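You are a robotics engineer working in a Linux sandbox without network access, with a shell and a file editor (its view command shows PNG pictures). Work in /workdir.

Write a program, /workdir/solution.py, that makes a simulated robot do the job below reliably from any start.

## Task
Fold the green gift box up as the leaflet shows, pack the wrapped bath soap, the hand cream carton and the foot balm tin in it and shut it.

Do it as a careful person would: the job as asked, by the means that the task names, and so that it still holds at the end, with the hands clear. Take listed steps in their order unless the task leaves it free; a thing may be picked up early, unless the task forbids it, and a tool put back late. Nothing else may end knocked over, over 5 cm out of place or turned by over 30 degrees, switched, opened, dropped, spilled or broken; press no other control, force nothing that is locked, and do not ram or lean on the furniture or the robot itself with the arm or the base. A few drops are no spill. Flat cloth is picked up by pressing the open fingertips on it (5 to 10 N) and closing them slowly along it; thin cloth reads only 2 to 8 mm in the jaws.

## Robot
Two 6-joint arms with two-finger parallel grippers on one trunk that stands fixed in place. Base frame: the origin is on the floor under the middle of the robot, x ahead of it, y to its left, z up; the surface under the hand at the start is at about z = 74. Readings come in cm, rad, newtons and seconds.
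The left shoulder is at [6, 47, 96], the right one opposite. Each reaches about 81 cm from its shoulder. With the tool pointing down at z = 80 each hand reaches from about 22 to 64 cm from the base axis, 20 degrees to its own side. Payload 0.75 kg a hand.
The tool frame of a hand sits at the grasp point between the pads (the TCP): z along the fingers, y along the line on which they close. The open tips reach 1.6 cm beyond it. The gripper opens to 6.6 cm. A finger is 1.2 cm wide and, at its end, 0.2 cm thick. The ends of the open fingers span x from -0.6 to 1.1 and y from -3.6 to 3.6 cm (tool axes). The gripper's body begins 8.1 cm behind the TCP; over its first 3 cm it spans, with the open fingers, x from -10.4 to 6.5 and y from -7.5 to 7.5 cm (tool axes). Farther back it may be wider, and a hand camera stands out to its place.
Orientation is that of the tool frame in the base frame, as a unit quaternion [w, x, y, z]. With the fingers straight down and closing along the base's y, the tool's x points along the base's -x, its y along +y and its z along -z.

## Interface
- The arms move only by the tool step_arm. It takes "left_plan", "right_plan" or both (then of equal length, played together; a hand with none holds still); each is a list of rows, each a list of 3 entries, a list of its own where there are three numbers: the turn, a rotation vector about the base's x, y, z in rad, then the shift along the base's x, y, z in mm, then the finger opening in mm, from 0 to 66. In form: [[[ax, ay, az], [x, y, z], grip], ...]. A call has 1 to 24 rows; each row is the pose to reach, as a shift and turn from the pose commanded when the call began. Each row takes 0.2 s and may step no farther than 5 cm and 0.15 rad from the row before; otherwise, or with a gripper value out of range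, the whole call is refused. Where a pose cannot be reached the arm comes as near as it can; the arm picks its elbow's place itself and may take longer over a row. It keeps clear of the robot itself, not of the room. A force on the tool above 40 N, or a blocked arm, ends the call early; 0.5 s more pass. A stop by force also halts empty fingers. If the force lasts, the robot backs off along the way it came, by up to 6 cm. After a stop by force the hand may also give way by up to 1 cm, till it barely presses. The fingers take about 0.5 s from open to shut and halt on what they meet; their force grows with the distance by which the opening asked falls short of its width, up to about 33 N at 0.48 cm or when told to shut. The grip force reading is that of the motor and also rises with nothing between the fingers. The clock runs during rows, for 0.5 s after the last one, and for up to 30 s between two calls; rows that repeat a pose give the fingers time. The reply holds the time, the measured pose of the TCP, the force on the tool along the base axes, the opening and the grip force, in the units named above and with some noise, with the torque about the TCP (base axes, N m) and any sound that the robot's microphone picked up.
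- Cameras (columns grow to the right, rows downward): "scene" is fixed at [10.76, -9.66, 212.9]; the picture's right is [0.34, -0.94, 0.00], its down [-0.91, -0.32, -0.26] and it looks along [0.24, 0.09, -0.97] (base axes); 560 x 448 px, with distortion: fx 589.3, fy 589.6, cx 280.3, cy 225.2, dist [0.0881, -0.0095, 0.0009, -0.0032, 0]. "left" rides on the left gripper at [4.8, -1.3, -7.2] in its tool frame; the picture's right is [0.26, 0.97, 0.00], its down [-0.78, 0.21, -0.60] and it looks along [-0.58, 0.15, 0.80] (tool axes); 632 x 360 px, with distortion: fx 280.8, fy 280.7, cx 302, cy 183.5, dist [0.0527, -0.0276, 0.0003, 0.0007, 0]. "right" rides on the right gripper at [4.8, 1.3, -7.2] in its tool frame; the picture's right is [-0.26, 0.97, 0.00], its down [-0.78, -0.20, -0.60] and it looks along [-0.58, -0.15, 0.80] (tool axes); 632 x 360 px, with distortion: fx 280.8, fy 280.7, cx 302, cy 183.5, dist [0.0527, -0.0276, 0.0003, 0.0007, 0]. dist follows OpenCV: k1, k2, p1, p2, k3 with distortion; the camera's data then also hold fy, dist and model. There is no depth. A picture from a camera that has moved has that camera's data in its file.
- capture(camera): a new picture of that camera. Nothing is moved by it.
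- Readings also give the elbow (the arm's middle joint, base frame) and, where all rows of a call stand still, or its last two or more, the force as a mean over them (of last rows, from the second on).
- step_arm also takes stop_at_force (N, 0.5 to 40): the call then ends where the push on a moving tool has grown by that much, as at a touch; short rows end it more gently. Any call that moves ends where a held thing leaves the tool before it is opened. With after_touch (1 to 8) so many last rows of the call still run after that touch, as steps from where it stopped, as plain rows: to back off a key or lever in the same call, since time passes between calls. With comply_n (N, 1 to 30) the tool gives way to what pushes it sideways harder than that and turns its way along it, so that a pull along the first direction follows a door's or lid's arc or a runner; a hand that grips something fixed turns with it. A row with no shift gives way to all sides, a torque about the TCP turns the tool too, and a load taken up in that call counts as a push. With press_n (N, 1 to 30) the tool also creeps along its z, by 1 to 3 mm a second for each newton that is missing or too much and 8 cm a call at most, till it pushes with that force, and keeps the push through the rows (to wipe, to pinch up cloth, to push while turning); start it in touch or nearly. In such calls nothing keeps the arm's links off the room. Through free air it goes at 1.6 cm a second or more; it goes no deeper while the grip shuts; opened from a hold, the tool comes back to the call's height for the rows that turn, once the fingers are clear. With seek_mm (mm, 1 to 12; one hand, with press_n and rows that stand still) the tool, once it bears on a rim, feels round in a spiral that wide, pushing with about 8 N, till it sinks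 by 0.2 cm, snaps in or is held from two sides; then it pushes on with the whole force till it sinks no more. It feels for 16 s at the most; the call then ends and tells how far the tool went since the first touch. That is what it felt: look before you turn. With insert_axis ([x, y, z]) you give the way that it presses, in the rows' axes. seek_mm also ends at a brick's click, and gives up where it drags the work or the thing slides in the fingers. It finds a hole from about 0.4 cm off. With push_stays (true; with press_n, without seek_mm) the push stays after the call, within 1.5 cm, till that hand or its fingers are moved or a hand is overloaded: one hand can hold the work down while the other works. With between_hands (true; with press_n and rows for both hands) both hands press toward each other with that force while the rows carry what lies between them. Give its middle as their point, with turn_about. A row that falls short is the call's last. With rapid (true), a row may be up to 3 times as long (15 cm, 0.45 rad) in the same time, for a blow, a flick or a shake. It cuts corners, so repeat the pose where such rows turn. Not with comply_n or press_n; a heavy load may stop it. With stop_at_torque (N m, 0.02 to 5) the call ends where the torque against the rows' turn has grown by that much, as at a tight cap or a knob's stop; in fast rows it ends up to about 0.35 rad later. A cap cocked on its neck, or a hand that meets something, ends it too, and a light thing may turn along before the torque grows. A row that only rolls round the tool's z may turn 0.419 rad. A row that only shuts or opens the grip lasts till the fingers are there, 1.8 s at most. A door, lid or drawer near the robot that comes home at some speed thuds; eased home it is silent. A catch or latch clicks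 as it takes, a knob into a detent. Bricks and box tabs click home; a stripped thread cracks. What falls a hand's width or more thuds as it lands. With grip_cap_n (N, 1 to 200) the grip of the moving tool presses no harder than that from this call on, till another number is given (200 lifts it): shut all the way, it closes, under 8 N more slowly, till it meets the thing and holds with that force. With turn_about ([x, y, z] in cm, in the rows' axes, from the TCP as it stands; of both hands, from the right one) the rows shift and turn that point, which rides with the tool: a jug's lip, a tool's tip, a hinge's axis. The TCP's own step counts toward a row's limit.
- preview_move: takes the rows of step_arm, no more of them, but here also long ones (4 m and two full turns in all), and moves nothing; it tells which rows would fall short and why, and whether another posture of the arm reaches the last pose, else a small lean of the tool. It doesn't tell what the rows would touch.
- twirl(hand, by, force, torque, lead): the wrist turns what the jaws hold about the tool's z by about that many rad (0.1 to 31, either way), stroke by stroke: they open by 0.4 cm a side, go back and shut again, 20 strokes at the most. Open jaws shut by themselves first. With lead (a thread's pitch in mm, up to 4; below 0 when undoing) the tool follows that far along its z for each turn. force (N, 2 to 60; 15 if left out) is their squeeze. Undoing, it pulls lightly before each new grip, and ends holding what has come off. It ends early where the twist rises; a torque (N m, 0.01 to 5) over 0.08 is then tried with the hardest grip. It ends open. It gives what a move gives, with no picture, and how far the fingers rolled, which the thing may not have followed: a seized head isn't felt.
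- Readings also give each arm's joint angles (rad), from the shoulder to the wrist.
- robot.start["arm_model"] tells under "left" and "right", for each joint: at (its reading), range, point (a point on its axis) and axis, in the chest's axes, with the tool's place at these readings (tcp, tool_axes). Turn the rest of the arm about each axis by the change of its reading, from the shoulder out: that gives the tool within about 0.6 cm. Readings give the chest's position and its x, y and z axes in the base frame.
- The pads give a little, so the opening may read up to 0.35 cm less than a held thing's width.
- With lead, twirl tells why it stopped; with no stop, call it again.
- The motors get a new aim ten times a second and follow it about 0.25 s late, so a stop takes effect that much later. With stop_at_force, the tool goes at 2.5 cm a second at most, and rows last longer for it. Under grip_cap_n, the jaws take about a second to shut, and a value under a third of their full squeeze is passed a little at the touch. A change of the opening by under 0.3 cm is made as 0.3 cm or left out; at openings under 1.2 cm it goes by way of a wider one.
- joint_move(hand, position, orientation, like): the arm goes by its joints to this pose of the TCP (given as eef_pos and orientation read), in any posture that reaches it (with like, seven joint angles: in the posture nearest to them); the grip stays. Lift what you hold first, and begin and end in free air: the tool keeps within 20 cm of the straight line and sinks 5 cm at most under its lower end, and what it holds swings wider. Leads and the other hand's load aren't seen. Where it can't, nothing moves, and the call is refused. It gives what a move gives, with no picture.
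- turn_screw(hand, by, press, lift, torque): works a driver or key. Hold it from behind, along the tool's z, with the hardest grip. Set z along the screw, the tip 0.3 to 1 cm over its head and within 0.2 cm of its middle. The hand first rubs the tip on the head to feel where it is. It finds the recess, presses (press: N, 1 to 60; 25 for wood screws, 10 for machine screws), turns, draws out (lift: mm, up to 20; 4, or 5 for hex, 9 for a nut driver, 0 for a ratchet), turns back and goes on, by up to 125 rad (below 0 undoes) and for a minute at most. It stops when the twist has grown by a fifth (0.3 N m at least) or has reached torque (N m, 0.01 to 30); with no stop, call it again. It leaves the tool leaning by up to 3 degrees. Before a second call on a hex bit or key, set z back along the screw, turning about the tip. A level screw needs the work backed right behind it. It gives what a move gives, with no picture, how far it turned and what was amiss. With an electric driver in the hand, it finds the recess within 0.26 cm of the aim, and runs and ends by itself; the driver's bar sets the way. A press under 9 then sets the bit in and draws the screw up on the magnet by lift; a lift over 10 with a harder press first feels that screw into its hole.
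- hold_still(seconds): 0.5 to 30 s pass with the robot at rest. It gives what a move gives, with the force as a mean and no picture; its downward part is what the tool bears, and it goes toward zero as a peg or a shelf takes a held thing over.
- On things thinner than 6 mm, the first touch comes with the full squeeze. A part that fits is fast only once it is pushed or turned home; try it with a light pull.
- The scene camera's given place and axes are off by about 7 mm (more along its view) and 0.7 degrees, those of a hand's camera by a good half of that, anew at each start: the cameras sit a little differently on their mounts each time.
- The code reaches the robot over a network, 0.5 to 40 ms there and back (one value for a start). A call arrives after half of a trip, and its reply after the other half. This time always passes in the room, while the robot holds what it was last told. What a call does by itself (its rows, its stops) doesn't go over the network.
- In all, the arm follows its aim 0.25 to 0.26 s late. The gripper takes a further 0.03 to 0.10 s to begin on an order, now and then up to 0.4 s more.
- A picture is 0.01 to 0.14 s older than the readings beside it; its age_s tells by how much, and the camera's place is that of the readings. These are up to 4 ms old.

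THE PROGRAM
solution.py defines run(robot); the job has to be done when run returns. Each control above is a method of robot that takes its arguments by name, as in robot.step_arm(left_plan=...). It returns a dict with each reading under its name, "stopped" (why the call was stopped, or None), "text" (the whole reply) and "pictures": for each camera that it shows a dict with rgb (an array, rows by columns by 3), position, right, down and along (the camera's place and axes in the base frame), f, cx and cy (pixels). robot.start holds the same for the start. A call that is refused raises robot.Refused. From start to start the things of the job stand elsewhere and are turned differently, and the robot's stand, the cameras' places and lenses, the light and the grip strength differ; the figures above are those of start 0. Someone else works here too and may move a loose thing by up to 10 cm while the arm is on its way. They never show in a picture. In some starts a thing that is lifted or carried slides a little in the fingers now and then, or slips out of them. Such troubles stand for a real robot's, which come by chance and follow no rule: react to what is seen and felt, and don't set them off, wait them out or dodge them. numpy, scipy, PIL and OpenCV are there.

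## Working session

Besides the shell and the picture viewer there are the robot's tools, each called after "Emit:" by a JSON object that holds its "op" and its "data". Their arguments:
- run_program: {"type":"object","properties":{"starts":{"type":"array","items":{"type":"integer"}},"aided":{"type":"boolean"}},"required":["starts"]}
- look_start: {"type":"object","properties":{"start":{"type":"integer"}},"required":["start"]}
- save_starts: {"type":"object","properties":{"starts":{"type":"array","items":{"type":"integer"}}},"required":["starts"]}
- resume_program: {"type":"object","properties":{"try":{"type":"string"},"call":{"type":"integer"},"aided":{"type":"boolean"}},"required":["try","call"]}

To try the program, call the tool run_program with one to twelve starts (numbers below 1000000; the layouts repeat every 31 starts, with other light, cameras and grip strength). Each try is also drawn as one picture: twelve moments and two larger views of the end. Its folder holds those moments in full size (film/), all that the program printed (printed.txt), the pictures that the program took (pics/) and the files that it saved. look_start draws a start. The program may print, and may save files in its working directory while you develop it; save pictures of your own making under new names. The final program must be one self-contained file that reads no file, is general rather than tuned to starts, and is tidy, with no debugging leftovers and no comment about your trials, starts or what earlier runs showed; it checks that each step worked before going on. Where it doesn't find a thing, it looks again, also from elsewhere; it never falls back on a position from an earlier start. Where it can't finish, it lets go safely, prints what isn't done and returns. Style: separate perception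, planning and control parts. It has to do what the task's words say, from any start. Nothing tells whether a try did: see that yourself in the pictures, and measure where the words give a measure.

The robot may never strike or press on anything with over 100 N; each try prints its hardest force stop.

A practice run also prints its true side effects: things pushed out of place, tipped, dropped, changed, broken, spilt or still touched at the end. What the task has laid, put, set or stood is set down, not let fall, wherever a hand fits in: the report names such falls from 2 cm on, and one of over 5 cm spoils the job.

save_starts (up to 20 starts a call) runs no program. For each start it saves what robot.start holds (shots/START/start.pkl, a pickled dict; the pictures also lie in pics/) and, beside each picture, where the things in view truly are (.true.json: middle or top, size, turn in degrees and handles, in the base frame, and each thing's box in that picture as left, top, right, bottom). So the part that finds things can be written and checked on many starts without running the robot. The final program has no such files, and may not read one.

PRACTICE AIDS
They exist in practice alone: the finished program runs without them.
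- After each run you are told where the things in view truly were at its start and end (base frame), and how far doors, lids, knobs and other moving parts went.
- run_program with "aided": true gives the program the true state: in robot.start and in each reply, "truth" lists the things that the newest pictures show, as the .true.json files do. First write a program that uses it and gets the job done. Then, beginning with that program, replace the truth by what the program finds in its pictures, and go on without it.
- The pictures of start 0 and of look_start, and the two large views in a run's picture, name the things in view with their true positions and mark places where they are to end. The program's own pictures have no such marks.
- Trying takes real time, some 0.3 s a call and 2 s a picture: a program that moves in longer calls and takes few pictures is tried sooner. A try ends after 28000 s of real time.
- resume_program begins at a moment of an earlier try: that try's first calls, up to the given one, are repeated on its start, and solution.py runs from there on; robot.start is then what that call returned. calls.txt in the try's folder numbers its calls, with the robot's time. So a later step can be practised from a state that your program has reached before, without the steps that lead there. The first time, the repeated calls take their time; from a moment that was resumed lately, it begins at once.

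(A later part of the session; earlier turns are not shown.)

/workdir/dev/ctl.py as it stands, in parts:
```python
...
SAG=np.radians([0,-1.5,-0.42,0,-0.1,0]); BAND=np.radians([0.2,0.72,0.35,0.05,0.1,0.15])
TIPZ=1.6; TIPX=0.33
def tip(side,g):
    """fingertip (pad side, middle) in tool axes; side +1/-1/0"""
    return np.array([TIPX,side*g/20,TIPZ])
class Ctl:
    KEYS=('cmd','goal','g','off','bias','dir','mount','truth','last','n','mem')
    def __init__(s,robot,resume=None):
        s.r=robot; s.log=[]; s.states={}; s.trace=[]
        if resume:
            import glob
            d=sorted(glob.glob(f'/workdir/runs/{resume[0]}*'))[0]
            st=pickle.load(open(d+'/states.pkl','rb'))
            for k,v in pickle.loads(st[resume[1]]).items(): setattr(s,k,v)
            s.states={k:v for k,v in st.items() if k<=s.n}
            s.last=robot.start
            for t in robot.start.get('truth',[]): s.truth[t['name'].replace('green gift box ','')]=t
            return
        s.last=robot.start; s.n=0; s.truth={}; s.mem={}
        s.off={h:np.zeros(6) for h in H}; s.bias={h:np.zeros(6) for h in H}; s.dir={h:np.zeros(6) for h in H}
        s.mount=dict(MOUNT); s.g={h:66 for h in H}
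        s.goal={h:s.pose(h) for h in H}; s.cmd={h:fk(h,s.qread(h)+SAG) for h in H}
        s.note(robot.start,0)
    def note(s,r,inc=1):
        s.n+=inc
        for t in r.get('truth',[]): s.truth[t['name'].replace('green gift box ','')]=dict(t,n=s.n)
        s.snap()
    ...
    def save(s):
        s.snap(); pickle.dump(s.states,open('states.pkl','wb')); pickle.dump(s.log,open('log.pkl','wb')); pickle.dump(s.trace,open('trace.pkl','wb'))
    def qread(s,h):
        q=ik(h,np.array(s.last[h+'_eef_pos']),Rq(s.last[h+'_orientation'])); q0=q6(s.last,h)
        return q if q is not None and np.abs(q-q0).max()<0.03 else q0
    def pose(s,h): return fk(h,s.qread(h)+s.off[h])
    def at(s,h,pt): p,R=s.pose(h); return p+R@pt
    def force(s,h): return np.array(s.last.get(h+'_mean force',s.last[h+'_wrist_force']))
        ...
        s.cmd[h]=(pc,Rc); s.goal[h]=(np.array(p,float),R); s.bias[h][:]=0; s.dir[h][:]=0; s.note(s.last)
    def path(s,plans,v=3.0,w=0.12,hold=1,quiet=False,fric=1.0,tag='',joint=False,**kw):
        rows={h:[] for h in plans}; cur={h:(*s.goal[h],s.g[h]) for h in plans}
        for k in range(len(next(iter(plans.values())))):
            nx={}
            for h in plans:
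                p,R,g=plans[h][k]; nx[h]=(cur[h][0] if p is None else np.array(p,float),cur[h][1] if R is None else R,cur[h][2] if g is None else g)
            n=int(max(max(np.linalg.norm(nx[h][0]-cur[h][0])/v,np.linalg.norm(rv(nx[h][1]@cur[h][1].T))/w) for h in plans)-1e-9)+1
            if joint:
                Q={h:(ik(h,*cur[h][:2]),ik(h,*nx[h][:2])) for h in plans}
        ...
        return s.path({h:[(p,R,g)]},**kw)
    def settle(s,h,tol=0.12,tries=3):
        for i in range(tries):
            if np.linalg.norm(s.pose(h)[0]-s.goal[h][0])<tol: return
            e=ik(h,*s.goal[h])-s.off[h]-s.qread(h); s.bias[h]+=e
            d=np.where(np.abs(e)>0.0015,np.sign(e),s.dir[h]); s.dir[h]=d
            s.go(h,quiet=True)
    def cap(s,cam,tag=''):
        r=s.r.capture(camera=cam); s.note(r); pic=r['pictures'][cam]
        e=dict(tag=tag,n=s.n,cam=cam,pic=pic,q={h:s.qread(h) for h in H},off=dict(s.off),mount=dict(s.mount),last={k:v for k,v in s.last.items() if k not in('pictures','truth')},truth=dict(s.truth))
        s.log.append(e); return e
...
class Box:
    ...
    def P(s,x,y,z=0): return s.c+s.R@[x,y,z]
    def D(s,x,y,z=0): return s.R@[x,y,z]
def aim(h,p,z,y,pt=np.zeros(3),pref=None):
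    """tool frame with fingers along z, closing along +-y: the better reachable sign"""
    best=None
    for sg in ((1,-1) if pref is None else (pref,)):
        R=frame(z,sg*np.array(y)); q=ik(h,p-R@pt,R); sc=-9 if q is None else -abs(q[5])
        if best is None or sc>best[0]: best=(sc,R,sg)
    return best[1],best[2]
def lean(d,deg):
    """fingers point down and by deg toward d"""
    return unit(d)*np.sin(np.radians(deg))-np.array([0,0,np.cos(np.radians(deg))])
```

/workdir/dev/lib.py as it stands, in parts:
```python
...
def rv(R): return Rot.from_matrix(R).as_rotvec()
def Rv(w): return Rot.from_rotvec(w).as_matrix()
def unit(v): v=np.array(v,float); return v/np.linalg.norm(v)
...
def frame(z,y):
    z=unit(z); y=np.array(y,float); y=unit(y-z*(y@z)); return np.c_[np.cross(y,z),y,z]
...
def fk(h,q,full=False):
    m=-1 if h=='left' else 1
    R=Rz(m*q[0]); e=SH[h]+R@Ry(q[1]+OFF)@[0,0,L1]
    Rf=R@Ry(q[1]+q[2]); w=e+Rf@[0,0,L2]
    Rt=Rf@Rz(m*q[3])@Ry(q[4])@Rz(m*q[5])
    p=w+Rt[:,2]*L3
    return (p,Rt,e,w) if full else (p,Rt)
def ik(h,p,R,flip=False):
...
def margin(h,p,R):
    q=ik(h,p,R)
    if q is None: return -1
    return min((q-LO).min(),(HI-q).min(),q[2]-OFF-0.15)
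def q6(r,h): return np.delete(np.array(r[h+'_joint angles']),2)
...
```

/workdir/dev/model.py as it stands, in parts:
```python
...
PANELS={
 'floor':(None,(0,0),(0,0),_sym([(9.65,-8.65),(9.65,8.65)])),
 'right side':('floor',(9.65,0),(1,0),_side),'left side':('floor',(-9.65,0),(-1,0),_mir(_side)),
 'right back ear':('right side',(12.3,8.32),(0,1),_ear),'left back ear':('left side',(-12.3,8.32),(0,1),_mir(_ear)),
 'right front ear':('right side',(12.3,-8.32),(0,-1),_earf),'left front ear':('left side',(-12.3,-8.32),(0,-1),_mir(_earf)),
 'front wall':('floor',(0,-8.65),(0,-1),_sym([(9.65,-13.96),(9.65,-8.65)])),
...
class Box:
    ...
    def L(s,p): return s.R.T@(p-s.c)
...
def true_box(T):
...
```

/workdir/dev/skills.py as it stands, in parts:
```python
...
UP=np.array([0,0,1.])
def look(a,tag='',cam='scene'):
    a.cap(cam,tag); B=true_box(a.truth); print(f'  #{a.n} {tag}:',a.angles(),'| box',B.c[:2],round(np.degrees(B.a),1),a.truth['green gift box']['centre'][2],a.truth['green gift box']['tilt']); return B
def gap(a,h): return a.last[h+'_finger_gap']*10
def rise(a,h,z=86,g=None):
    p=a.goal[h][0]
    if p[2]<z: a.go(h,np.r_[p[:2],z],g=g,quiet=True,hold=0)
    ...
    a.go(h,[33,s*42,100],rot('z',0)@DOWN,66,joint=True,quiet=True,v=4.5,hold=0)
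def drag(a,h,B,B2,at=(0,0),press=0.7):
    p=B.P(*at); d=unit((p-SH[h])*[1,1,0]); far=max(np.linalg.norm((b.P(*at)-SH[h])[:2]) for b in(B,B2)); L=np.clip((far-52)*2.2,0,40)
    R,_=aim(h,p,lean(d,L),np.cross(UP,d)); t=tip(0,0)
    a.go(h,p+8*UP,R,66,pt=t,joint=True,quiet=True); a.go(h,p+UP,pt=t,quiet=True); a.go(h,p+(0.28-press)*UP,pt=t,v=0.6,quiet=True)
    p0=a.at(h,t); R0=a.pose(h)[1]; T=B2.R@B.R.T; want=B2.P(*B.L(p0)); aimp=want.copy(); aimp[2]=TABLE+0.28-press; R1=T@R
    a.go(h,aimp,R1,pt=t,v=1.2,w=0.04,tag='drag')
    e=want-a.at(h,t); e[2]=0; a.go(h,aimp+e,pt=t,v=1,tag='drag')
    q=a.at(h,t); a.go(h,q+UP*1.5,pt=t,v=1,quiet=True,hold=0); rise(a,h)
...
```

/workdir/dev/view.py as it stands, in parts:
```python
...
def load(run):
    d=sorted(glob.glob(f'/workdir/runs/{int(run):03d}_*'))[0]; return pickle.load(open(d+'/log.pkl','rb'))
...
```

View /workdir/start0/pics/000_scene.png

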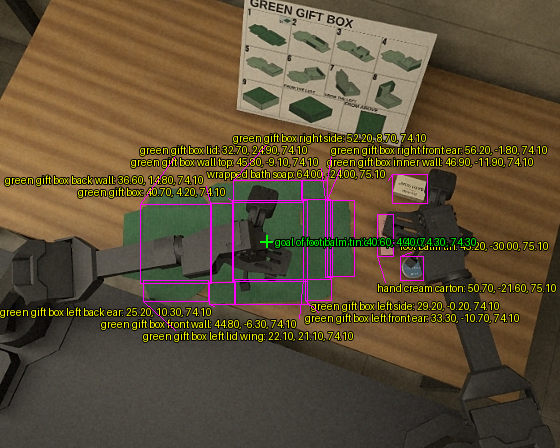

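```bash
cd /workdir; ls tmp start0 start0/pics shots/22/pics; cat shots/22/pics/*scene*.true.json | head -c 6000; cat runs/024_start26/calls.txt | head -45 | cut -c1-200
```

```text
shots/22/pics:
000_left.json
000_left.png
000_left.true.json
000_right.json
000_right.png
000_right.true.json
000_scene.json
000_scene.png
000_scene.true.json

start0:
pics

start0/pics:
000_left.json
000_left.png
000_right.json
000_right.png
000_scene.json
000_scene.png

tmp:
a.py
err.pkl
fing.py
outl.py
scenes0.png
scenes1.png
scenes2.png
v.png
{"time_s": 0.0, "things": [{"name": "green gift box", "centre": [35.9, 11.6, 74.1], "size": [19.3, 17.3, 0.3], "yaw": -7.0, "tilt": 0, "foot_top_z": [74.0, 74.3], "box": [240, 222, 338, 320]}, {"name": "wrapped bath soap", "centre": [56.9, -2.6, 75.1], "size": [7.5, 4.8, 2.2], "yaw": 55.0, "tilt": 0, "foot_top_z": [74.0, 76.2], "box": [311, 135, 355, 172]}, {"name": "green gift box inside", "top": [35.9, 11.8, 74.3], "size": [16.6, 13.6], "yaw": -7.0}, {"name": "hand cream carton", "centre": [31.1, -14.1, 75.1], "size": [10.0, 2.8, 2.2], "yaw": -154.0, "tilt": 0, "foot_top_z": [74.0, 76.2], "box": [400, 236, 450, 287]}, {"name": "foot balm tin", "centre": [44.8, -19.7, 75.1], "size": [5.4, 5.4, 2.2], "yaw": -39.0, "tilt": 0, "foot_top_z": [74.0, 76.2], "box": [416, 176, 446, 204]}, {"name": "green gift box left side", "centre": [23.7, 13.1, 74.1], "moves": "turns", "axis": [0.12, 0.99, 0.0], "pivot": [26.3, 12.7, 74.1], "now": 0.0, "shut_open": [90.0, 0.0], "box": [246, 311, 339, 349]}, {"name": "green gift box back wall", "centre": [37.2, 22.9, 74.1], "moves": "turns", "axis": [0.99, -0.12, 0.0], "pivot": [36.9, 20.2, 74.1], "now": -0.0, "shut_open": [90.0, 0.0], "box": [211, 223, 244, 322]}, {"name": "green gift box front wall", "centre": [34.6, 0.4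, 74.1], "moves": "turns", "axis": [-0.99, 0.12, 0.0], "pivot": [34.9, 3.0, 74.1], "now": -0.0, "shut_open": [90.0, 0.0], "box": [328, 212, 367, 312]}, {"name": "green gift box left back ear", "centre": [25.0, 24.2, 74.1], "handles": [[26.3, 26.4, 74.1]], "moves": "turns", "axis": [0.99, -0.12, 0.0], "pivot": [24.6, 21.3, 74.1], "now": 0.0, "shut_open": [90.0, 0.0], "box": [214, 321, 247, 350]}, {"name": "green gift box left front ear", "centre": [22.4, 1.9, 74.1], "handles": [[23.2, -0.5, 74.1]], "moves": "turns", "axis": [-0.99, 0.12, 0.0], "pivot": [22.6, 4.8, 74.1], "now": -0.0, "shut_open": [90.0, 0.0], "box": [336, 310, 372, 339]}, {"name": "green gift box right side", "centre": [48.1, 10.2, 74.1], "moves": "turns", "axis": [-0.12, -0.99, 0.0], "pivot": [45.5, 10.5, 74.1], "now": 0.0, "shut_open": [90.0, 0.0]}, {"name": "green gift box wall top", "centre": [34.2, -2.6, 74.1], "moves": "turns", "axis": [-0.99, 0.12, 0.0], "pivot": [34.3, -2.3, 74.1], "now": -0.0, "shut_open": [90.0, 0.0], "box": [352, 213, 369, 307]}, {"name": "green gift box inner wall", "centre": [33.9, -5.5, 74.1], "handles": [[33.7, -7.3, 74.1]], "moves": "turns", "axis": [-0.99, 0.12, 0.0], "pivot": [34.2, -2.9, 74.1], "now": -0.0, "shut_open": [90.0, 0.0], "box": [355, 212, 396, 307]}, {"name": "green gift box right back ear", "centre": [49.5, 21.3, 74.1], "handles": [[49.3, 23.6, 74.1]], "moves": "turns", "axis": [0.99, -0.12, 0.0], "pivot": [49.2, 18.4, 74.1], "now": 0.0, "shut_open": [90.0, 0.0], "box": [208, 198, 238, 223]}, {"name": "green gift box right front ear", "centre": [46.8, -1.0, 74.1], "handles": [[46.1, -3.2, 74.1]], "moves": "turns", "axis": [-0.99, 0.12, 0.0], "pivot": [47.2, 1.9, 74.1], "now": -0.0, "shut_open": [90.0, 0.0], "box": [322, 189, 354, 212]}, {"name": "green gift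 box lid", "centre": [38.5, 33.6, 74.1], "moves": "turns", "axis": [0.99, -0.12, 0.0], "pivot": [37.6, 25.5, 74.1], "now": 0.0, "shut_open": [90.0, 0.0], "box": [126, 226, 215, 324]}]}1 1.8 s step_arm
2 3.1 s joint_move
3 3.2 s capture
4 5.9 s step_arm
5 5.9 s capture
6 10.1 s step_arm
7 10.1 s capture
8 15.0 s step_arm
9 15.0 s capture
10 19.8 s step_arm
11 19.8 s capture
12 23.1 s step_arm
13 23.1 s capture
14 26.0 s step_arm
15 28.3 s joint_move
16 28.3 s capture
17 31.0 s step_arm
18 31.1 s capture
19 35.4 s step_arm
20 35.4 s capture
21 38.1 s step_arm
22 38.2 s capture
23 42.7 s step_arm
24 42.7 s capture
25 45.9 s step_arm
26 45.9 s capture
27 50.0 s step_arm
28 50.1 s capture
29 53.0 s step_arm
30 54.3 s step_arm
31 55.6 s step_arm
32 57.4 s step_arm
33 58.5 s step_arm
34 59.6 s step_arm
35 60.8 s step_arm
36 60.8 s capture
37 63.3 s step_arm
38 64.6 s step_arm
39 65.5 s step_arm
40 67.3 s step_arm
41 68.0 s step_arm
42 68.0 s capture
43 70.3 s step_arm
44 72.9 s step_arm
45 72.9 s capture
```

```bash
cd /workdir; ls runs/002_start1 runs/002_start1/pics runs/004_start0/pics runs/005_start8/pics | head -100; cat tmp/a.py | head -30
```

```text
runs/002_start1:
pics

runs/002_start1/pics:
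000_left.json
000_left.png
000_right.json
000_right.png
000_scene.json
000_scene.png

runs/004_start0/pics:
000_left.json
000_left.png
000_right.json
000_right.png
000_scene.json
000_scene.png
003_left.json
003_left.png
006_left.json
006_left.png
008_left.json
008_left.png
010_left.json
010_left.png
013_left.json
013_left.png
017_left.json
017_left.png
020_scene.json
020_scene.png

runs/005_start8/pics:
000_left.json
000_left.png
000_right.json
000_right.png
000_scene.json
000_scene.png
004_left.json
004_left.png
006_left.json
006_left.png
008_left.json
008_left.png
010_left.json
010_left.png
013_left.json
013_left.png
015_left.json
015_left.png
019_left.json
019_left.png
021_left.json
021_left.png
023_left.json
023_left.png
025_left.json
025_left.png
028_left.json
028_left.png
030_left.json
030_left.png
032_left.json
032_left.png
034_left.json
034_left.png
import sys; sys.path.insert(0,'/workdir/dev')
from lib import *
for run in ['007_start0','007_start11']:
  S=pickle.load(open(f'runs/{run}/states.pkl','rb'))
  for h in H:
    prev=None;k=0
    for n in sorted(S):
        p,R,g,T,last=S[n]; qc=ik(h,p[h],R[h]); q=q6(last,h)
        if prev is not None and np.abs(qc-prev[0]).max()>0.01:
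            q2=ik(h,prev[1]*0.03+p[h]*0.97,Rv(rv(prev[2]@R[h].T)*0.03)@R[h]); k+=1
            if k<(13 if run=='007_start0' else 6): print(h[0],n,np.degrees(qc-q).round(2),''.join('+' if x>0 else '-' for x in qc-q2))
        prev=(qc,p[h],R[h])
S=pickle.load(open(f'runs/006_start14/states.pkl','rb'))
for n in [28,29,31,33,35,37,39,41,43,45,47,48,49,50]:
    p,R,g,T,last=S[n]; h='left'; print(n,p[h],np.degrees(ik(h,p[h],R[h])-q6(last,h)).round(2),last.get('left_mean force'),last['left_moment'])
```

```bash
cd /workdir; python3 - <<'E'
import cv2,numpy as np,glob
f=sorted(glob.glob('runs/004_start0/pics/0[01]*_left.png'))[1:]
ims=[cv2.imread(x)[::-1,::-1] for x in f]
m=np.vstack([np.hstack(ims[i:i+2]) for i in range(0,6,2)])
cv2.imwrite('tmp/v.png',m)
E
```

```text
(no output)
```

View /workdir/tmp/v.png

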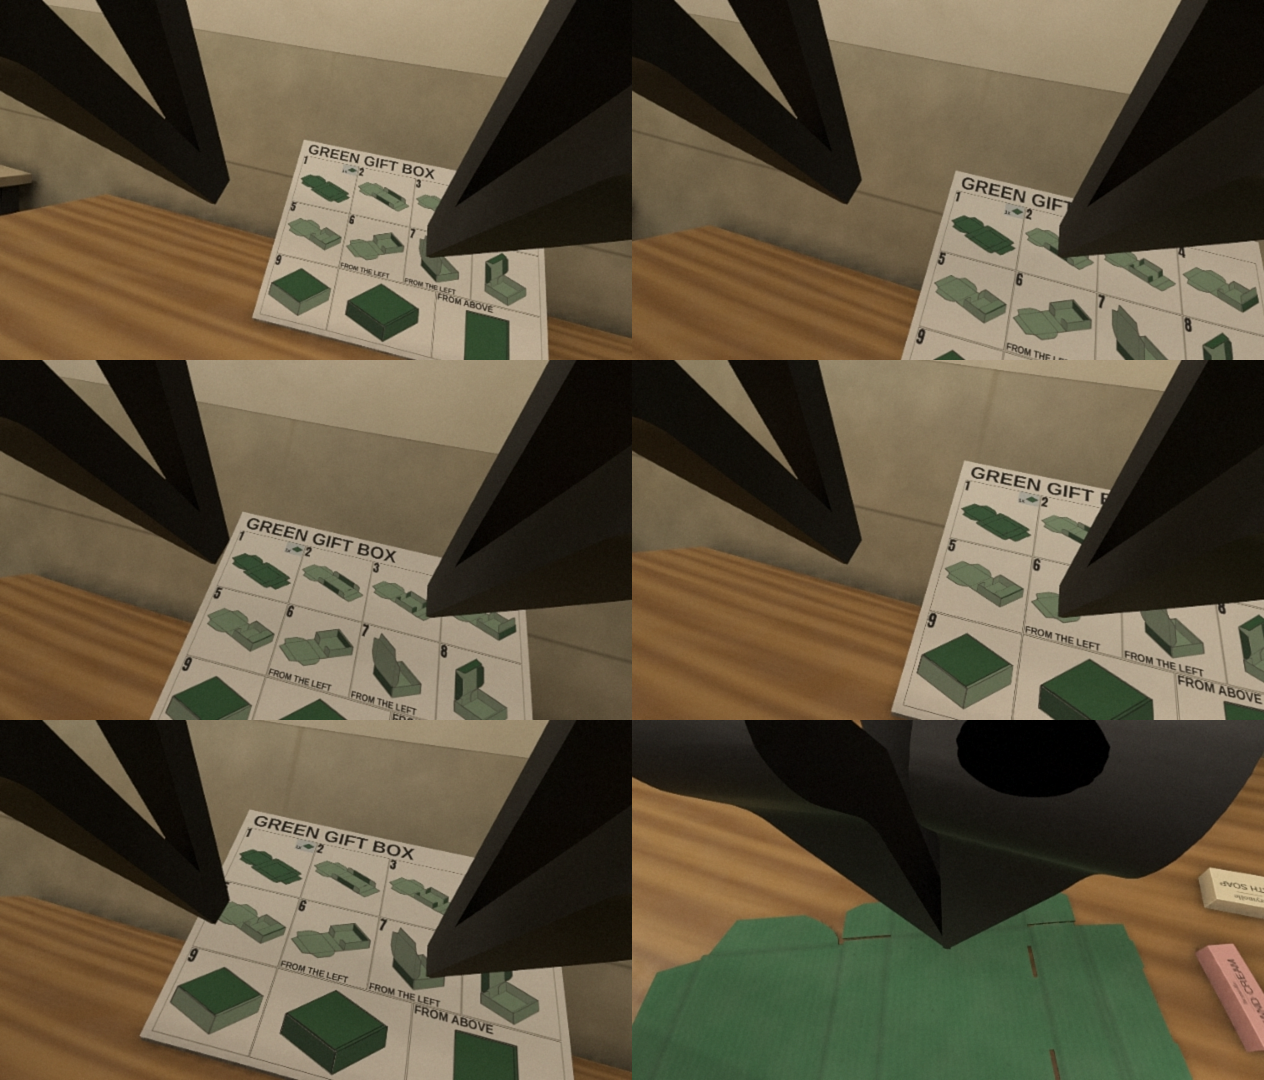

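```bash
cd /workdir; cat > tmp/k.py <<'E'
import sys,glob; sys.path.insert(0,'/workdir/dev')
from ctl import *
def jac(h,q):
    p,R=fk(h,q); J=np.zeros((6,6))
    for i in range(6):
        d=np.zeros(6); d[i]=1e-5; a,b=fk(h,q+d); J[:3,i]=(a-p)/1e-5/100; J[3:,i]=rv(b@R.T)/1e-5
    return J
for run in ['021','022','023','024']:
    d=glob.glob(f'runs/{run}*')[0]; S=pickle.load(open(d+'/states.pkl','rb'))
    for h in H:
        X=[];Y=[];seen=set()
        for n in sorted(S):
            st=pickle.loads(S[n]); L=st['last']
            if L['t'] in seen or L.get('stopped'): continue
            seen.add(L['t']); q=q6(L,h); qc=ik(h,*st['cmd'][h])
            W=np.r_[L.get(h+'_mean force',L[h+'_wrist_force']),L[h+'_moment']]
            X.append(q-qc); Y.append(jac(h,q).T@W)
        X=np.array(X);Y=np.array(Y); o=''
        for j in range(6):
            A=np.c_[X[:,j],np.ones(len(X))]; c=np.linalg.lstsq(A,Y[:,j],rcond=None)[0]
            o+=f' | {c[0]:.1f} s{np.degrees(-c[1]/c[0]):.2f} e{np.std(A@c-Y[:,j]):.2f}/{np.std(Y[:,j]):.2f}'
        print(run,h[0],len(X),o)
print(L.keys())
E
python3 tmp/k.py
```

```text
021 l 118  | 28.0 s-0.09 e0.29/0.33 | 220.0 s1.13 e2.07/4.26 | 172.1 s0.40 e0.80/2.42 | -0.7 s-3.44 e0.28/0.28 | 88.5 s0.02 e0.76/1.23 | 5.9 s-0.05 e0.06/0.08
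021 r 118  | 20.9 s0.11 e0.14/0.14 | -2.3 s1.77 e0.19/0.19 | 94.9 s0.58 e0.34/0.45 | 2.1 s-1.30 e0.09/0.09 | -64.3 s-0.10 e0.30/0.32 | 6.4 s-0.04 e0.02/0.03
022 l 180  | 44.0 s-0.01 e0.28/0.40 | 178.8 s1.32 e2.11/3.78 | 167.5 s0.42 e0.76/2.15 | 7.4 s0.53 e0.25/0.25 | 86.0 s0.08 e0.80/1.13 | 5.8 s0.01 e0.06/0.07
022 r 180  | 5.0 s-0.68 e0.21/0.21 | 280.0 s0.73 e1.38/2.94 | 163.9 s0.55 e0.40/1.54 | -10.6 s0.19 e0.08/0.09 | 187.2 s0.01 e0.53/0.69 | 1.0 s-0.70 e0.02/0.03
023 l 3  | 78.1 s0.25 e0.01/0.24 | 28.6 s1.07 e0.26/0.36 | 65.8 s0.34 e0.15/0.25 | -10.3 s0.07 e0.12/0.14 | 88.1 s0.15 e0.20/0.21 | 3.8 s0.30 e0.00/0.04
023 r 3  | 0.0 s179171.95 e0.15/0.15 | -0.0 s-1978.97 e0.06/0.06 | -38.5 s0.26 e0.07/0.07 | -63.9 s0.01 e0.01/0.06 | 26.0 s0.17 e0.03/0.04 | 0.0 s179098.34 e0.02/0.02
024 l 43  | 55.5 s0.03 e0.31/0.47 | 211.1 s1.25 e2.64/4.29 | 132.5 s0.45 e0.96/2.04 | -14.4 s-0.30 e0.23/0.24 | 60.1 s-0.15 e0.77/1.12 | 1.6 s-0.14 e0.06/0.06
024 r 43  | 24.8 s0.30 e0.19/0.22 | -8.3 s1.27 e0.21/0.23 | 95.7 s0.64 e0.45/0.71 | -1.8 s1.25 e0.10/0.10 | -71.8 s-0.37 e0.55/0.60 | 2.1 s-0.22 e0.02/0.03
dict_keys(['stopped', 'text', 't', 'left_eef_pos', 'left_orientation', 'left_wrist_force', 'left_moment', 'left_finger_gap', 'left_grasp_force', 'left_joint angles', 'left_elbow', 'right_eef_pos', 'right_orientation', 'right_wrist_force', 'right_moment', 'right_finger_gap', 'right_grasp_force', 'right_joint angles', 'right_elbow', "left joints allow a turn about the tool's z of", 'chest position', 'chest axes', 'stops so far'])
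```

```bash
cd /workdir; cat > tmp/k.py <<'E'
import sys,glob; sys.path.insert(0,'/workdir/dev')
from ctl import *
def jac(h,q):
    p,R=fk(h,q); J=np.zeros((6,6))
    for i in range(6):
        d=np.zeros(6); d[i]=1e-5; a,b=fk(h,q+d); J[:3,i]=(a-p)/1e-5/100; J[3:,i]=rv(b@R.T)/1e-5
    return J
im=np.full((800,1200,3),255,np.uint8)
sx=[1.5,5,3,1,1.5,1]; sy=[4,20,10,2,5,1]
for run,col in [('021',(255,0,0)),('022',(0,150,0)),('024',(0,0,255)),('019',(0,0,0)),('017',(255,0,255))]:
    d=glob.glob(f'runs/{run}*')[0]; S=pickle.load(open(d+'/states.pkl','rb'))
    for h in ['left']:
        seen=set()
        for n in sorted(S):
            st=pickle.loads(S[n]); L=st['last']
            if L['t'] in seen or L.get('stopped'): continue
            seen.add(L['t']); q=q6(L,h); qc=ik(h,*st['cmd'][h])
            W=np.r_[L.get(h+'_mean force',L[h+'_wrist_force']),L[h+'_moment']]
            x=np.degrees(q-qc); y=jac(h,q).T@W
            for j in range(6): cv2.circle(im,(int(j%3*400+200+x[j]/sx[j]*200),int(j//3*400+200-y[j]/sy[j]*200)),2,col,-1)
for j in range(6):
    x,y=j%3*400,j//3*400; cv2.rectangle(im,(x,y),(x+400,y+400),(0,0,0)); cv2.line(im,(x+200,y),(x+200,y+400),(200,200,200)); cv2.line(im,(x,y+200),(x+400,y+200),(200,200,200)); cv2.putText(im,f'j{j} +-{sx[j]}deg +-{sy[j]}Nm',(x+5,y+20),0,0.5,(0,0,0))
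cv2.imwrite('tmp/v.png',im)
E
python3 tmp/k.py
```

```text
(no output)
```

View /workdir/tmp/v.png

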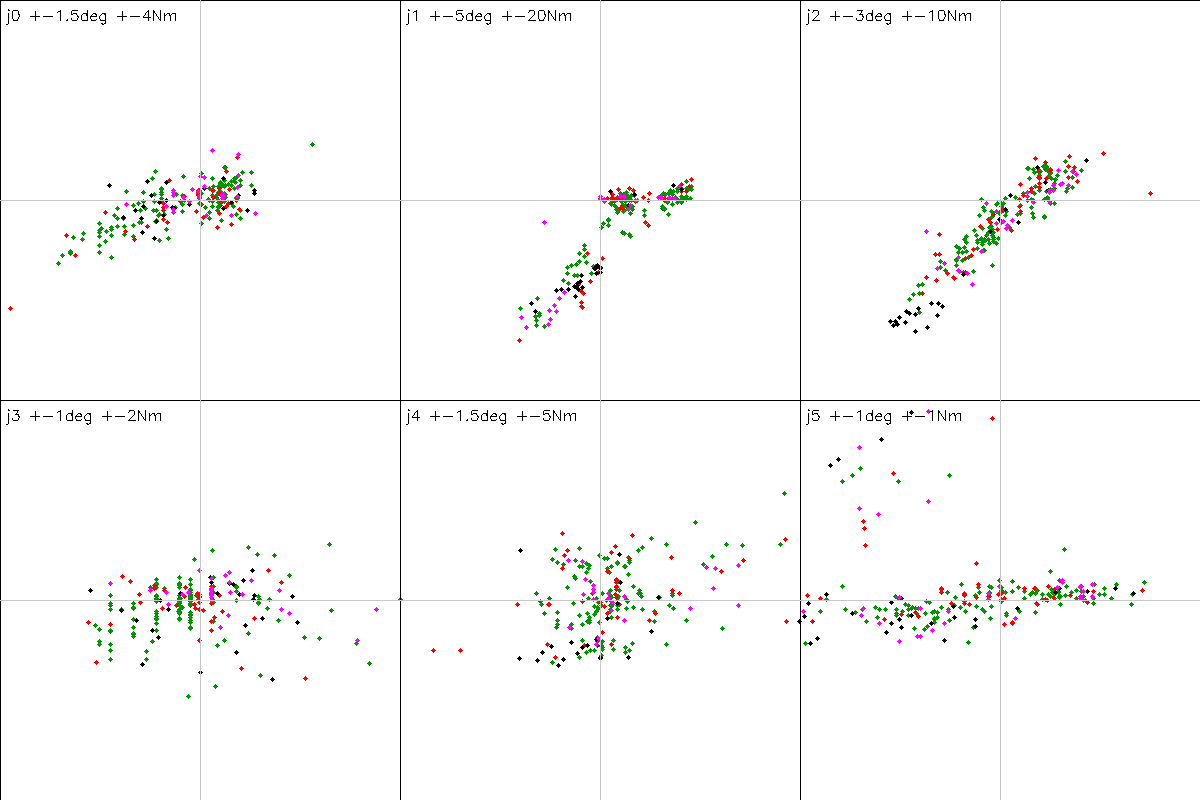

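```bash
cd /workdir; python3 - <<'E'
s=open('dev/ctl.py').read()
a=s.index("    def path(s,plans"); b=s.index("    def settle(")
new='''    def path(s,plans,v=3.0,w=0.12,hold=1,quiet=True,tag='',joint=False,df=5.,**kw):
        """plans: hand -> list of (p,R,g,F[,pt]); None keeps; pt is the tool point that moves straight to p"""
        rows={h:[] for h in plans}; cur={h:(*s.goal[h],s.g[h],s.F[h]) for h in plans}
        for k in range(len(next(iter(plans.values())))):
            nx={}; pts={}
            for h in plans:
                p,R,g,F,pt=(tuple(plans[h][k])+(None,None))[:5]; c=cur[h]; pt=pts[h]=np.zeros(3) if pt is None else pt; R=c[1] if R is None else R
                nx[h]=((c[0]+c[1]@pt if p is None else np.array(p,float))-R@pt,R,c[2] if g is None else g,c[3] if F is None else np.array(F,float))
            n=int(max(max(np.linalg.norm(nx[h][0]-cur[h][0])/v,np.linalg.norm(rv(nx[h][1]@cur[h][1].T))/w,np.linalg.norm(nx[h][3]-cur[h][3])/df) for h in plans)-1e-9)+1
            if joint:
                Q={h:(ik(h,*cur[h][:2]),ik(h,*nx[h][:2])) for h in plans}
                for h in plans:
                    if Q[h][1] is None: s.save(); raise RuntimeError(f'unreachable {h} {nx[h][0]}')
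                    F=[fk(h,Q[h][0]+(Q[h][1]-Q[h][0])*t) for t in np.linspace(0,1,21)]
                    n=max(n,int(max(max(np.linalg.norm(a[0]-b[0])/v,np.linalg.norm(rv(a[1]@b[1].T))/w) for a,b in zip(F,F[1:]))*20)+1)
            for h in plans:
                a,b=cur[h],nx[h]; ww=rv(b[1]@a[1].T); pt=pts[h]
                for i in range(1,n+1):
                    t=i/n; R=Rv(ww*t)@a[1]; p=(a[0]+a[1]@pt)*(1-t)+(b[0]+b[1]@pt)*t-R@pt
                    if joint: p,R=fk(h,Q[h][0]+(Q[h][1]-Q[h][0])*t)
                    rows[h].append((p,R,b[2],a[3]*(1-t)+b[3]*t))
            cur=nx
        cm={h:[] for h in plans}
        for h in plans:
            rows[h]+=[rows[h][-1]]*hold; q0=ik(h,*s.goal[h]); q0=q0+wind(h,q0,s.F[h])
            for p,R,g,F in rows[h]:
                q=ik(h,p,R)
                if q is None or margin(h,p,R)<-0.01: s.save(); raise RuntimeError(f'unreachable {h} {p} {q}')
                q=q+wind(h,q,F); s.dir[h]=np.clip(s.dir[h]+(q-q0)/0.002,-1,1); q0=q
                cm[h].append(fk(h,q-s.off[h]+SAG+s.bias[h]+BAND*s.dir[h]))
        N=len(next(iter(rows.values())))
        for i in range(0,N,24):
            arg={h+'_plan':[[[float(x) for x in rv(R@s.cmd[h][1].T)],[float(x) for x in (p-s.cmd[h][0])*10],float(r[2])] for (p,R),r in zip(cm[h][i:i+24],rows[h][i:i+24])] for h in plans}
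            s.last=s.r.step_arm(**arg,**kw)
            for h in plans: s.cmd[h]=cm[h][i:i+24][-1]; r=rows[h][i:i+24][-1]; s.goal[h]=r[:2]; s.g[h]=r[2]; s.F[h]=r[3]
            extra=[l for l in s.last['text'].split('\\n') if not l.startswith(('t:','left_','right_','chest','left joints','right joints','stops so'))]
            if s.last['stopped']:
                for h in plans: s.cmd[h]=fk(h,s.qread(h)+SAG); s.goal[h]=s.pose(h); s.bias[h][:]=0; s.F[h]=np.zeros(3)
            s.note(s.last)
            for h in plans: s.trace.append((s.n,h,ik(h,*s.cmd[h]),s.qread(h),s.dir[h].copy(),s.force(h)))
            if (not quiet and i+24>=N) or extra:
                for h in plans:
                    p,R=s.pose(h); print(f"#{s.n} {tag} {h[0]} d{p-s.goal[h][0]} r{np.degrees(rv(R@s.goal[h][1].T)).round(1)} F{s.force(h).round(0)} g{s.last[h+'_finger_gap']}/{s.last[h+'_grasp_force']}",[e[:90] for e in extra] or '')
            if s.last['stopped']: break
        return s.last
    def go(s,h,p=None,R=None,g=None,pt=None,F=None,**kw):
        if 'tag' in kw: kw.setdefault('quiet',False)
        return s.path({h:[(p,R,g,F,pt)]},**kw)
'''
s=s[:a]+new+s[b:]
s=s.replace("class Ctl:",'''STIFF=np.array([80,286,215,60,90,15.])
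def wind(h,q,F):
    """joint deflection that makes the fingertip exert F"""
    if not F.any(): return np.zeros(6)
    t=lambda q:(lambda p,R:p+R[:,2]*TIPZ)(*fk(h,q)); p=t(q)
    return np.array([(t(q+d)-p)@F/1e-5/100 for d in np.eye(6)*1e-5])/STIFF
class Ctl:''').replace("'n','mem')","'n','mem','F')").replace("s.r=robot; s.log=[];","s.r=robot; s.F={h:np.zeros(3) for h in H}; s.log=[];")
open('dev/ctl.py','w').write(s)
E
cat > solution.py <<'E'
import sys; sys.path.insert(0,'/workdir/dev')
from skills import *
def trial(a,h,name,along,r,press,cap,inw,l0,l1=16):
    B=true_box(a.truth); _,o,u,_=PANELS[name]; O=B.P(*o)+B.D(abs(u[1]),abs(u[0]))*along; u=B.D(*u)
    R0,sg=aim(h,O+3*u,lean(u,l0),u); Rt=lambda l:frame(lean(u,l),sg*u); P=lambda g:tip(-sg,g)
    def st():
        g=gap(a,h); p,R=a.pose(h); return ' '.join(f'({(p+R@tip(s,g)-O)@u:.2f},{(p+R@tip(s,g))[2]-74:.2f})' for s in(-sg,sg))+f" g{g:.0f}/{a.last[h+'_grasp_force']:.0f} F{a.force(h)@u:.0f},{a.force(h)[2]:.0f} |"
    d=6.6-r-0.55
    a.go(h,O-d*u+3*UP,R0,66,pt=P(66),joint=True); a.go(h,O-d*u+1.2*UP,pt=P(66)); a.settle(h)
    a.go(h,O-d*u+0.3*UP,pt=P(66),F=-press*UP,v=0.4,grip_cap_n=200); t=st()
    a.go(h,g=round(r*10+3)); t+=st(); g=gap(a,h)
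    q=a.at(h,P(g)); g-=5
    a.path({h:[(q+0.3*u,None,0,-press*UP-inw*u,P(g)),(q+0.3*u,Rt(l1),0,None,P(g))]},v=0.5,w=0.05,df=2,hold=2,grip_cap_n=cap); t+=st()
    a.cap(h); b=true_box(a.truth); print((press,cap,inw,l0),t,a.truth[name]['now'],(b.c-B.c)[:2].round(1))
    a.go(h,None,R0,pt=P(g),F=-5*UP); a.go(h,a.at(h,P(gap(a,h)))+1.5*UP,None,66,pt=P(66),F=[0,0,0]); a.cap(h)
def run(robot):
  a=Ctl(robot,('024',36))
  try:
    for par in [(15,14,0,-2.5),(15,14,5,-2.5),(15,8,0,-2.5),(15,8,5,-5),(22,10,8,-5),(22,20,0,-5)]:
        trial(a,'left','right side',5,5.3,*par)
  finally: a.save()
E
```

```text
(no output)
```

Emit:
{"op": "resume_program", "data": {"try": "024_start26", "call": 36, "aided": true}}

```text
start 26: the program ran to its end; ended at 139 s after 64 calls; force stops 0; side effects: none; picture: runs/025_start26/film.png
truly, at the start (base frame, cm): green gift box middle [43.5, 16.5, 74.1], turned 0.0 degrees; wrapped bath soap middle [48.9, -17.0, 75.1], turned -152.0 degrees; green gift box inside top [43.5, 16.7, 74.3], turned 0.0 degrees; hand cream carton middle [35.0, -32.4, 75.1], turned 73.0 degrees; foot balm tin middle [38.2, -21.6, 75.1], turned 2.0 degrees; green gift box left front ear middle [31.2, 5.3, 74.1], turned to -0.0 degrees (shut 90.0, open 0.0); green gift box left side middle [31.2, 16.6, 74.1], turned to 0.0 degrees (shut 90.0, open 0.0); green gift box front wall middle [43.5, 5.2, 74.1], turned to -0.0 degrees (shut 90.0, open 0.0); green gift box wall top middle [43.4, 2.2, 74.1], turned to -0.0 degrees (shut 90.0, open 0.0); green gift box inner wall middle [43.4, -0.8, 74.1], turned to -0.0 degrees (shut 90.0, open 0.0); green gift box left back ear middle [31.3, 27.9, 74.1], turned to 0.0 degrees (shut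 90.0, open 0.0); green gift box back wall middle [43.6, 27.8, 74.1], turned to -0.0 degrees (shut 90.0, open 0.0); green gift box right front ear middle [55.8, 5.1, 74.1], turned to -0.0 degrees (shut 90.0, open 0.0); green gift box right side middle [55.9, 16.4, 74.1], turned to 0.0 degrees (shut 90.0, open 0.0); green gift box right back ear middle [55.9, 27.7, 74.1], turned to 0.0 degrees (shut 90.0, open 0.0); green gift box left lid wing middle [32.5, 39.1, 74.1], turned to 0.0 degrees (shut 90.0, open 0.0)
truly, at the end (base frame, cm): green gift box middle [37.9, 17.9, 74.1], turned 0.0 degrees; wrapped bath soap middle [48.9, -17.0, 75.1], turned -152.0 degrees; green gift box inside top [37.9, 18.1, 74.3], turned 0.0 degrees; hand cream carton middle [35.0, -32.4, 75.1], turned 73.0 degrees; foot balm tin middle [38.2, -21.6, 75.1], turned 2.0 degrees; green gift box right back ear middle [50.1, 29.2, 74.5], turned to 0.2 degrees (shut 90.0, open 0.0); green gift box right side middle [50.2, 18.0, 74.5], turned to 6.9 degrees (shut 90.0, open 0.0); green gift box back wall middle [37.8, 29.3, 74.2], turned to 0.0 degrees (shut 90.0, open 0.0); green gift box right front ear middle [50.2, 6.7, 74.5], turned to 0.3 degrees (shut 90.0, open 0.0); green gift box right lid wing middle [49.1, 40.4, 74.2], turned to 0.1 degrees (shut 90.0, open 0.0); green gift box lid middle [37.8, 40.1, 74.2], turned to -0.0 degrees (shut 90.0, open 0.0); green gift box front wall middle [37.9, 6.6, 74.2], turned to 0.0 degrees (shut 90.0, open 0.0); leaflet middle [77.2, 19.2, 87.3], turned -92.0 degrees; green gift box wall top middle [37.9, 3.6, 74.2], turned to -0.0 degrees (shut 90.0, open 0.0); green gift box inner wall middle [37.9, 0.7, 74.2], turned to 0.0 degrees (shut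 90.0, open 0.0); green gift box left back ear middle [25.5, 29.2, 74.2], turned to 0.2 degrees (shut 90.0, open 0.0)
truly, parts that move: green gift box left front ear turns from 90 (shut) to 0 (open) degrees: -0 at the start, -0 to -0 on the way, -0 at the end; green gift box left side turns from 90 (shut) to 0 (open) degrees: 0 at the start, 0 to 0.2 on the way, 0.2 at the end; green gift box front wall turns from 90 (shut) to 0 (open) degrees: -0 at the start, -0 to 0.4 on the way, 0 at the end; green gift box wall top turns from 90 (shut) to 0 (open) degrees: -0 at the start, -0 to -0 on the way, -0 at the end; green gift box inner wall turns from 90 (shut) to 0 (open) degrees: -0 at the start, -0 to -0 on the way, 0 at the end; green gift box left back ear turns from 90 (shut) to 0 (open) degrees: 0 at the start, 0 to 0.2 on the way, 0.2 at the end; green gift box back wall turns from 90 (shut) to 0 (open) degrees: -0 at the start, -0 to 0.2 on the way, 0 at the end; green gift box right front ear turns from 90 (shut) to 0 (open) degrees: -0 at the start, -0 to 0.3 on the way, 0.3 at the end
(15, 14, 0, -2.5) (-0.80,0.62) (5.74,0.33) g66/0 F-2,24 |(-0.48,0.61) (5.50,0.33) g60/10 F-3,22 |(0.01,0.70) (4.55,1.97) g47/12 F6,8 | 17.9 [-0.2  0.1]
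(15, 14, 5, -2.5) (-0.93,0.63) (5.59,0.34) g65/0 F-1,22 |(-0.61,0.62) (5.39,0.36) g60/10 F0,21 |(-0.67,0.62) (4.16,1.90) g50/14 F7,10 | 20.1 [-0.7  0. ]
(15, 8, 0, -2.5) (-0.74,0.64) (5.69,0.33) g64/0 F-6,22 |(-0.43,0.62) (5.44,0.35) g59/8 F-3,20 |(-0.59,0.62) (4.96,2.14) g58/6 F3,10 | 23.7 [0.2 0. ]
(15, 8, 5, -5) (-0.52,0.82) (5.90,0.33) g64/0 F-2,22 |(0.27,0.72) (5.84,0.35) g56/0 F-1,18 |(0.10,0.73) (4.66,1.94) g47/7 F6,9 | 23.0 [-0.1  0. ]
(22, 10, 8, -5) (-0.64,0.90) (5.74,0.33) g64/0 F-6,32 |(0.15,0.76) (5.72,0.35) g56/0 F-2,27 |(-0.25,0.81) (4.12,1.90) g45/9 F5,19 | 20.9 [-0.7 -0.1]
(22, 20, 0, -5) (-0.73,0.86) (5.66,0.32) g64/0 F-5,31 |(0.06,0.74) (5.63,0.36) g56/0 F-3,26 |(0.48,0.92) (4.60,2.05) g43/20 F5,15 | 24.5 [-0.1  0.1]
```

```bash
cd /workdir; python3 - <<'E'
s=open('dev/skills.py').read()
s=s[:s.index('def drag(')]+'''def touch(a,h,p,pt,F,**kw):
    """lower the tool point onto p and press with F; the goal becomes the place of contact"""
    a.go(h,p+1.2*UP,pt=pt,**kw); a.settle(h)
    a.path({h:[(p,None,None,None,pt),(p,None,None,-F*UP,pt)]},v=0.6,**kw)
def drag(a,h,B,B2,at=(0,0),press=8):
    p=B.P(*at,0.3); d=unit((p-SH[h])*[1,1,0]); far=max(np.linalg.norm((b.P(*at)-SH[h])[:2]) for b in(B,B2)); L=np.clip((far-52)*2.2,0,40)
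    R,_=aim(h,p,lean(d,L),np.cross(UP,d)); t=tip(0,0)
    a.go(h,p+8*UP,R,66,pt=t,joint=True); touch(a,h,p,t,press)
    p0=a.at(h,t); T=B2.R@B.R.T; want=B2.P(*B.L(p0)); m=(want-p0)*[1,1,0]
    a.go(h,want,T@R,pt=t,F=-press*UP+unit(m)*press*0.5,v=1.2,w=0.04,tag='drag')
    a.go(h,a.at(h,t)+UP*1.5,pt=t,F=[0,0,0],v=1,hold=0); rise(a,h)
def cycle(a,h,B,name,along,r,tilt=42,dmax=2.6,gend=None,press=16,cap=14,cap2=28,hold=2,first=False,dbg=True):
    _,o,u,_=PANELS[name]; O=B.P(*o)+B.D(abs(u[1]),abs(u[0]))*along; u=B.D(*u); th=np.radians(B.ang[name])
    l0=-2.5 if th<0.1 else 3.
    R0,sg=aim(h,O+3*u,lean(u,l0),u); Rt=lambda l:frame(lean(u,l),sg*u); P=lambda g:tip(-sg,g)
    def st(tag):
        if not dbg: return
        g=gap(a,h); p,R=a.pose(h); gf=a.last[h+'_grasp_force']; F=a.force(h); a.cap(h,tag); b=true_box(a.truth); Ob=b.P(*o)
        print('   ',a.n,tag,a.truth[name]['now'],*[np.array([(p+R@tip(s,g)-Ob)@u,(p+R@tip(s,g))[2]-74]) for s in(-sg,sg)],round(g),gf,F.round(),b.c[:2],round(np.degrees(b.a),1))
    d=min(6.6-r*np.cos(th)-0.55,dmax)
    if first: a.go(h,O-d*u+8*UP,R0,66,pt=P(66),joint=True)
    else: a.go(h,O-min(d,0.8)*u+1.2*UP,R0,66,pt=P(66),v=1,hold=0)
    touch(a,h,O-d*u+0.3*UP,P(66),press,grip_cap_n=cap)
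    q=a.at(h,P(66)); g=(d+r*np.cos(th))*10
    a.go(h,q,g=g-5,pt=P(g),hold=3); st('shut'); g=gap(a,h); q=a.at(h,P(g)); hh=r*np.sin(th)-(d+r*np.cos(th))*np.sin(np.radians(l0))*(l0>0)
    d=np.clip(g/10-r*np.cos(th)-0.1,0.2,3.5) if th<0.7 else d; rows=[]
    for l in np.arange(l0,tilt+0.1,(tilt-l0)/14):
        s=min((hh+d*np.sin(np.radians(l)))/r,0.85); g=min(g,(d*np.cos(np.radians(l))+r*np.sqrt(1-s*s))*10)
        rows.append((q,Rt(l),max(g-12,0),-press*UP-3*u,P(g-3)))
    a.path({h:rows},hold=2); st('tilt')
    if gend is not None:
        g=gap(a,h); q=a.at(h,P(g))
        a.path({h:[(q,None,max(x-3,0),-(press+8)*UP,P(x)) for x in np.arange(g,gend,-3.)]+[(q,None,max(gend-3,0),None,P(gend))]},hold=hold,grip_cap_n=cap2); st('over')
    g=gap(a,h); q=a.at(h,P(g))
    a.path({h:[(q,None,x,-8*UP,P(x)) for x in np.r_[np.arange(g+4,66,6.),66]]+[(q+UP,None,66,[0,0,0],P(66))]},hold=0,df=8)
    return look(a,'open',h)
'''
open('dev/skills.py','w').write(s)
E
cat > solution.py <<'E'
import sys; sys.path.insert(0,'/workdir/dev')
from skills import *
def run(robot):
  a=Ctl(robot,('024',36)); h='left'
  try:
    B=true_box(a.truth)
    for name in ['right side','left side']:
        B=cycle(a,h,B,name,3,5.3,first=True)
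        B=cycle(a,h,B,name,3,5.3,gend=20)
        B=cycle(a,h,B,name,3,5.3,gend=6,tilt=30,hold=10)
        a.go(h,None,DOWN if 0 else None); rise(a,h,86); B=look(a,name)
  finally: a.save()
E
```

```text
(no output)
```

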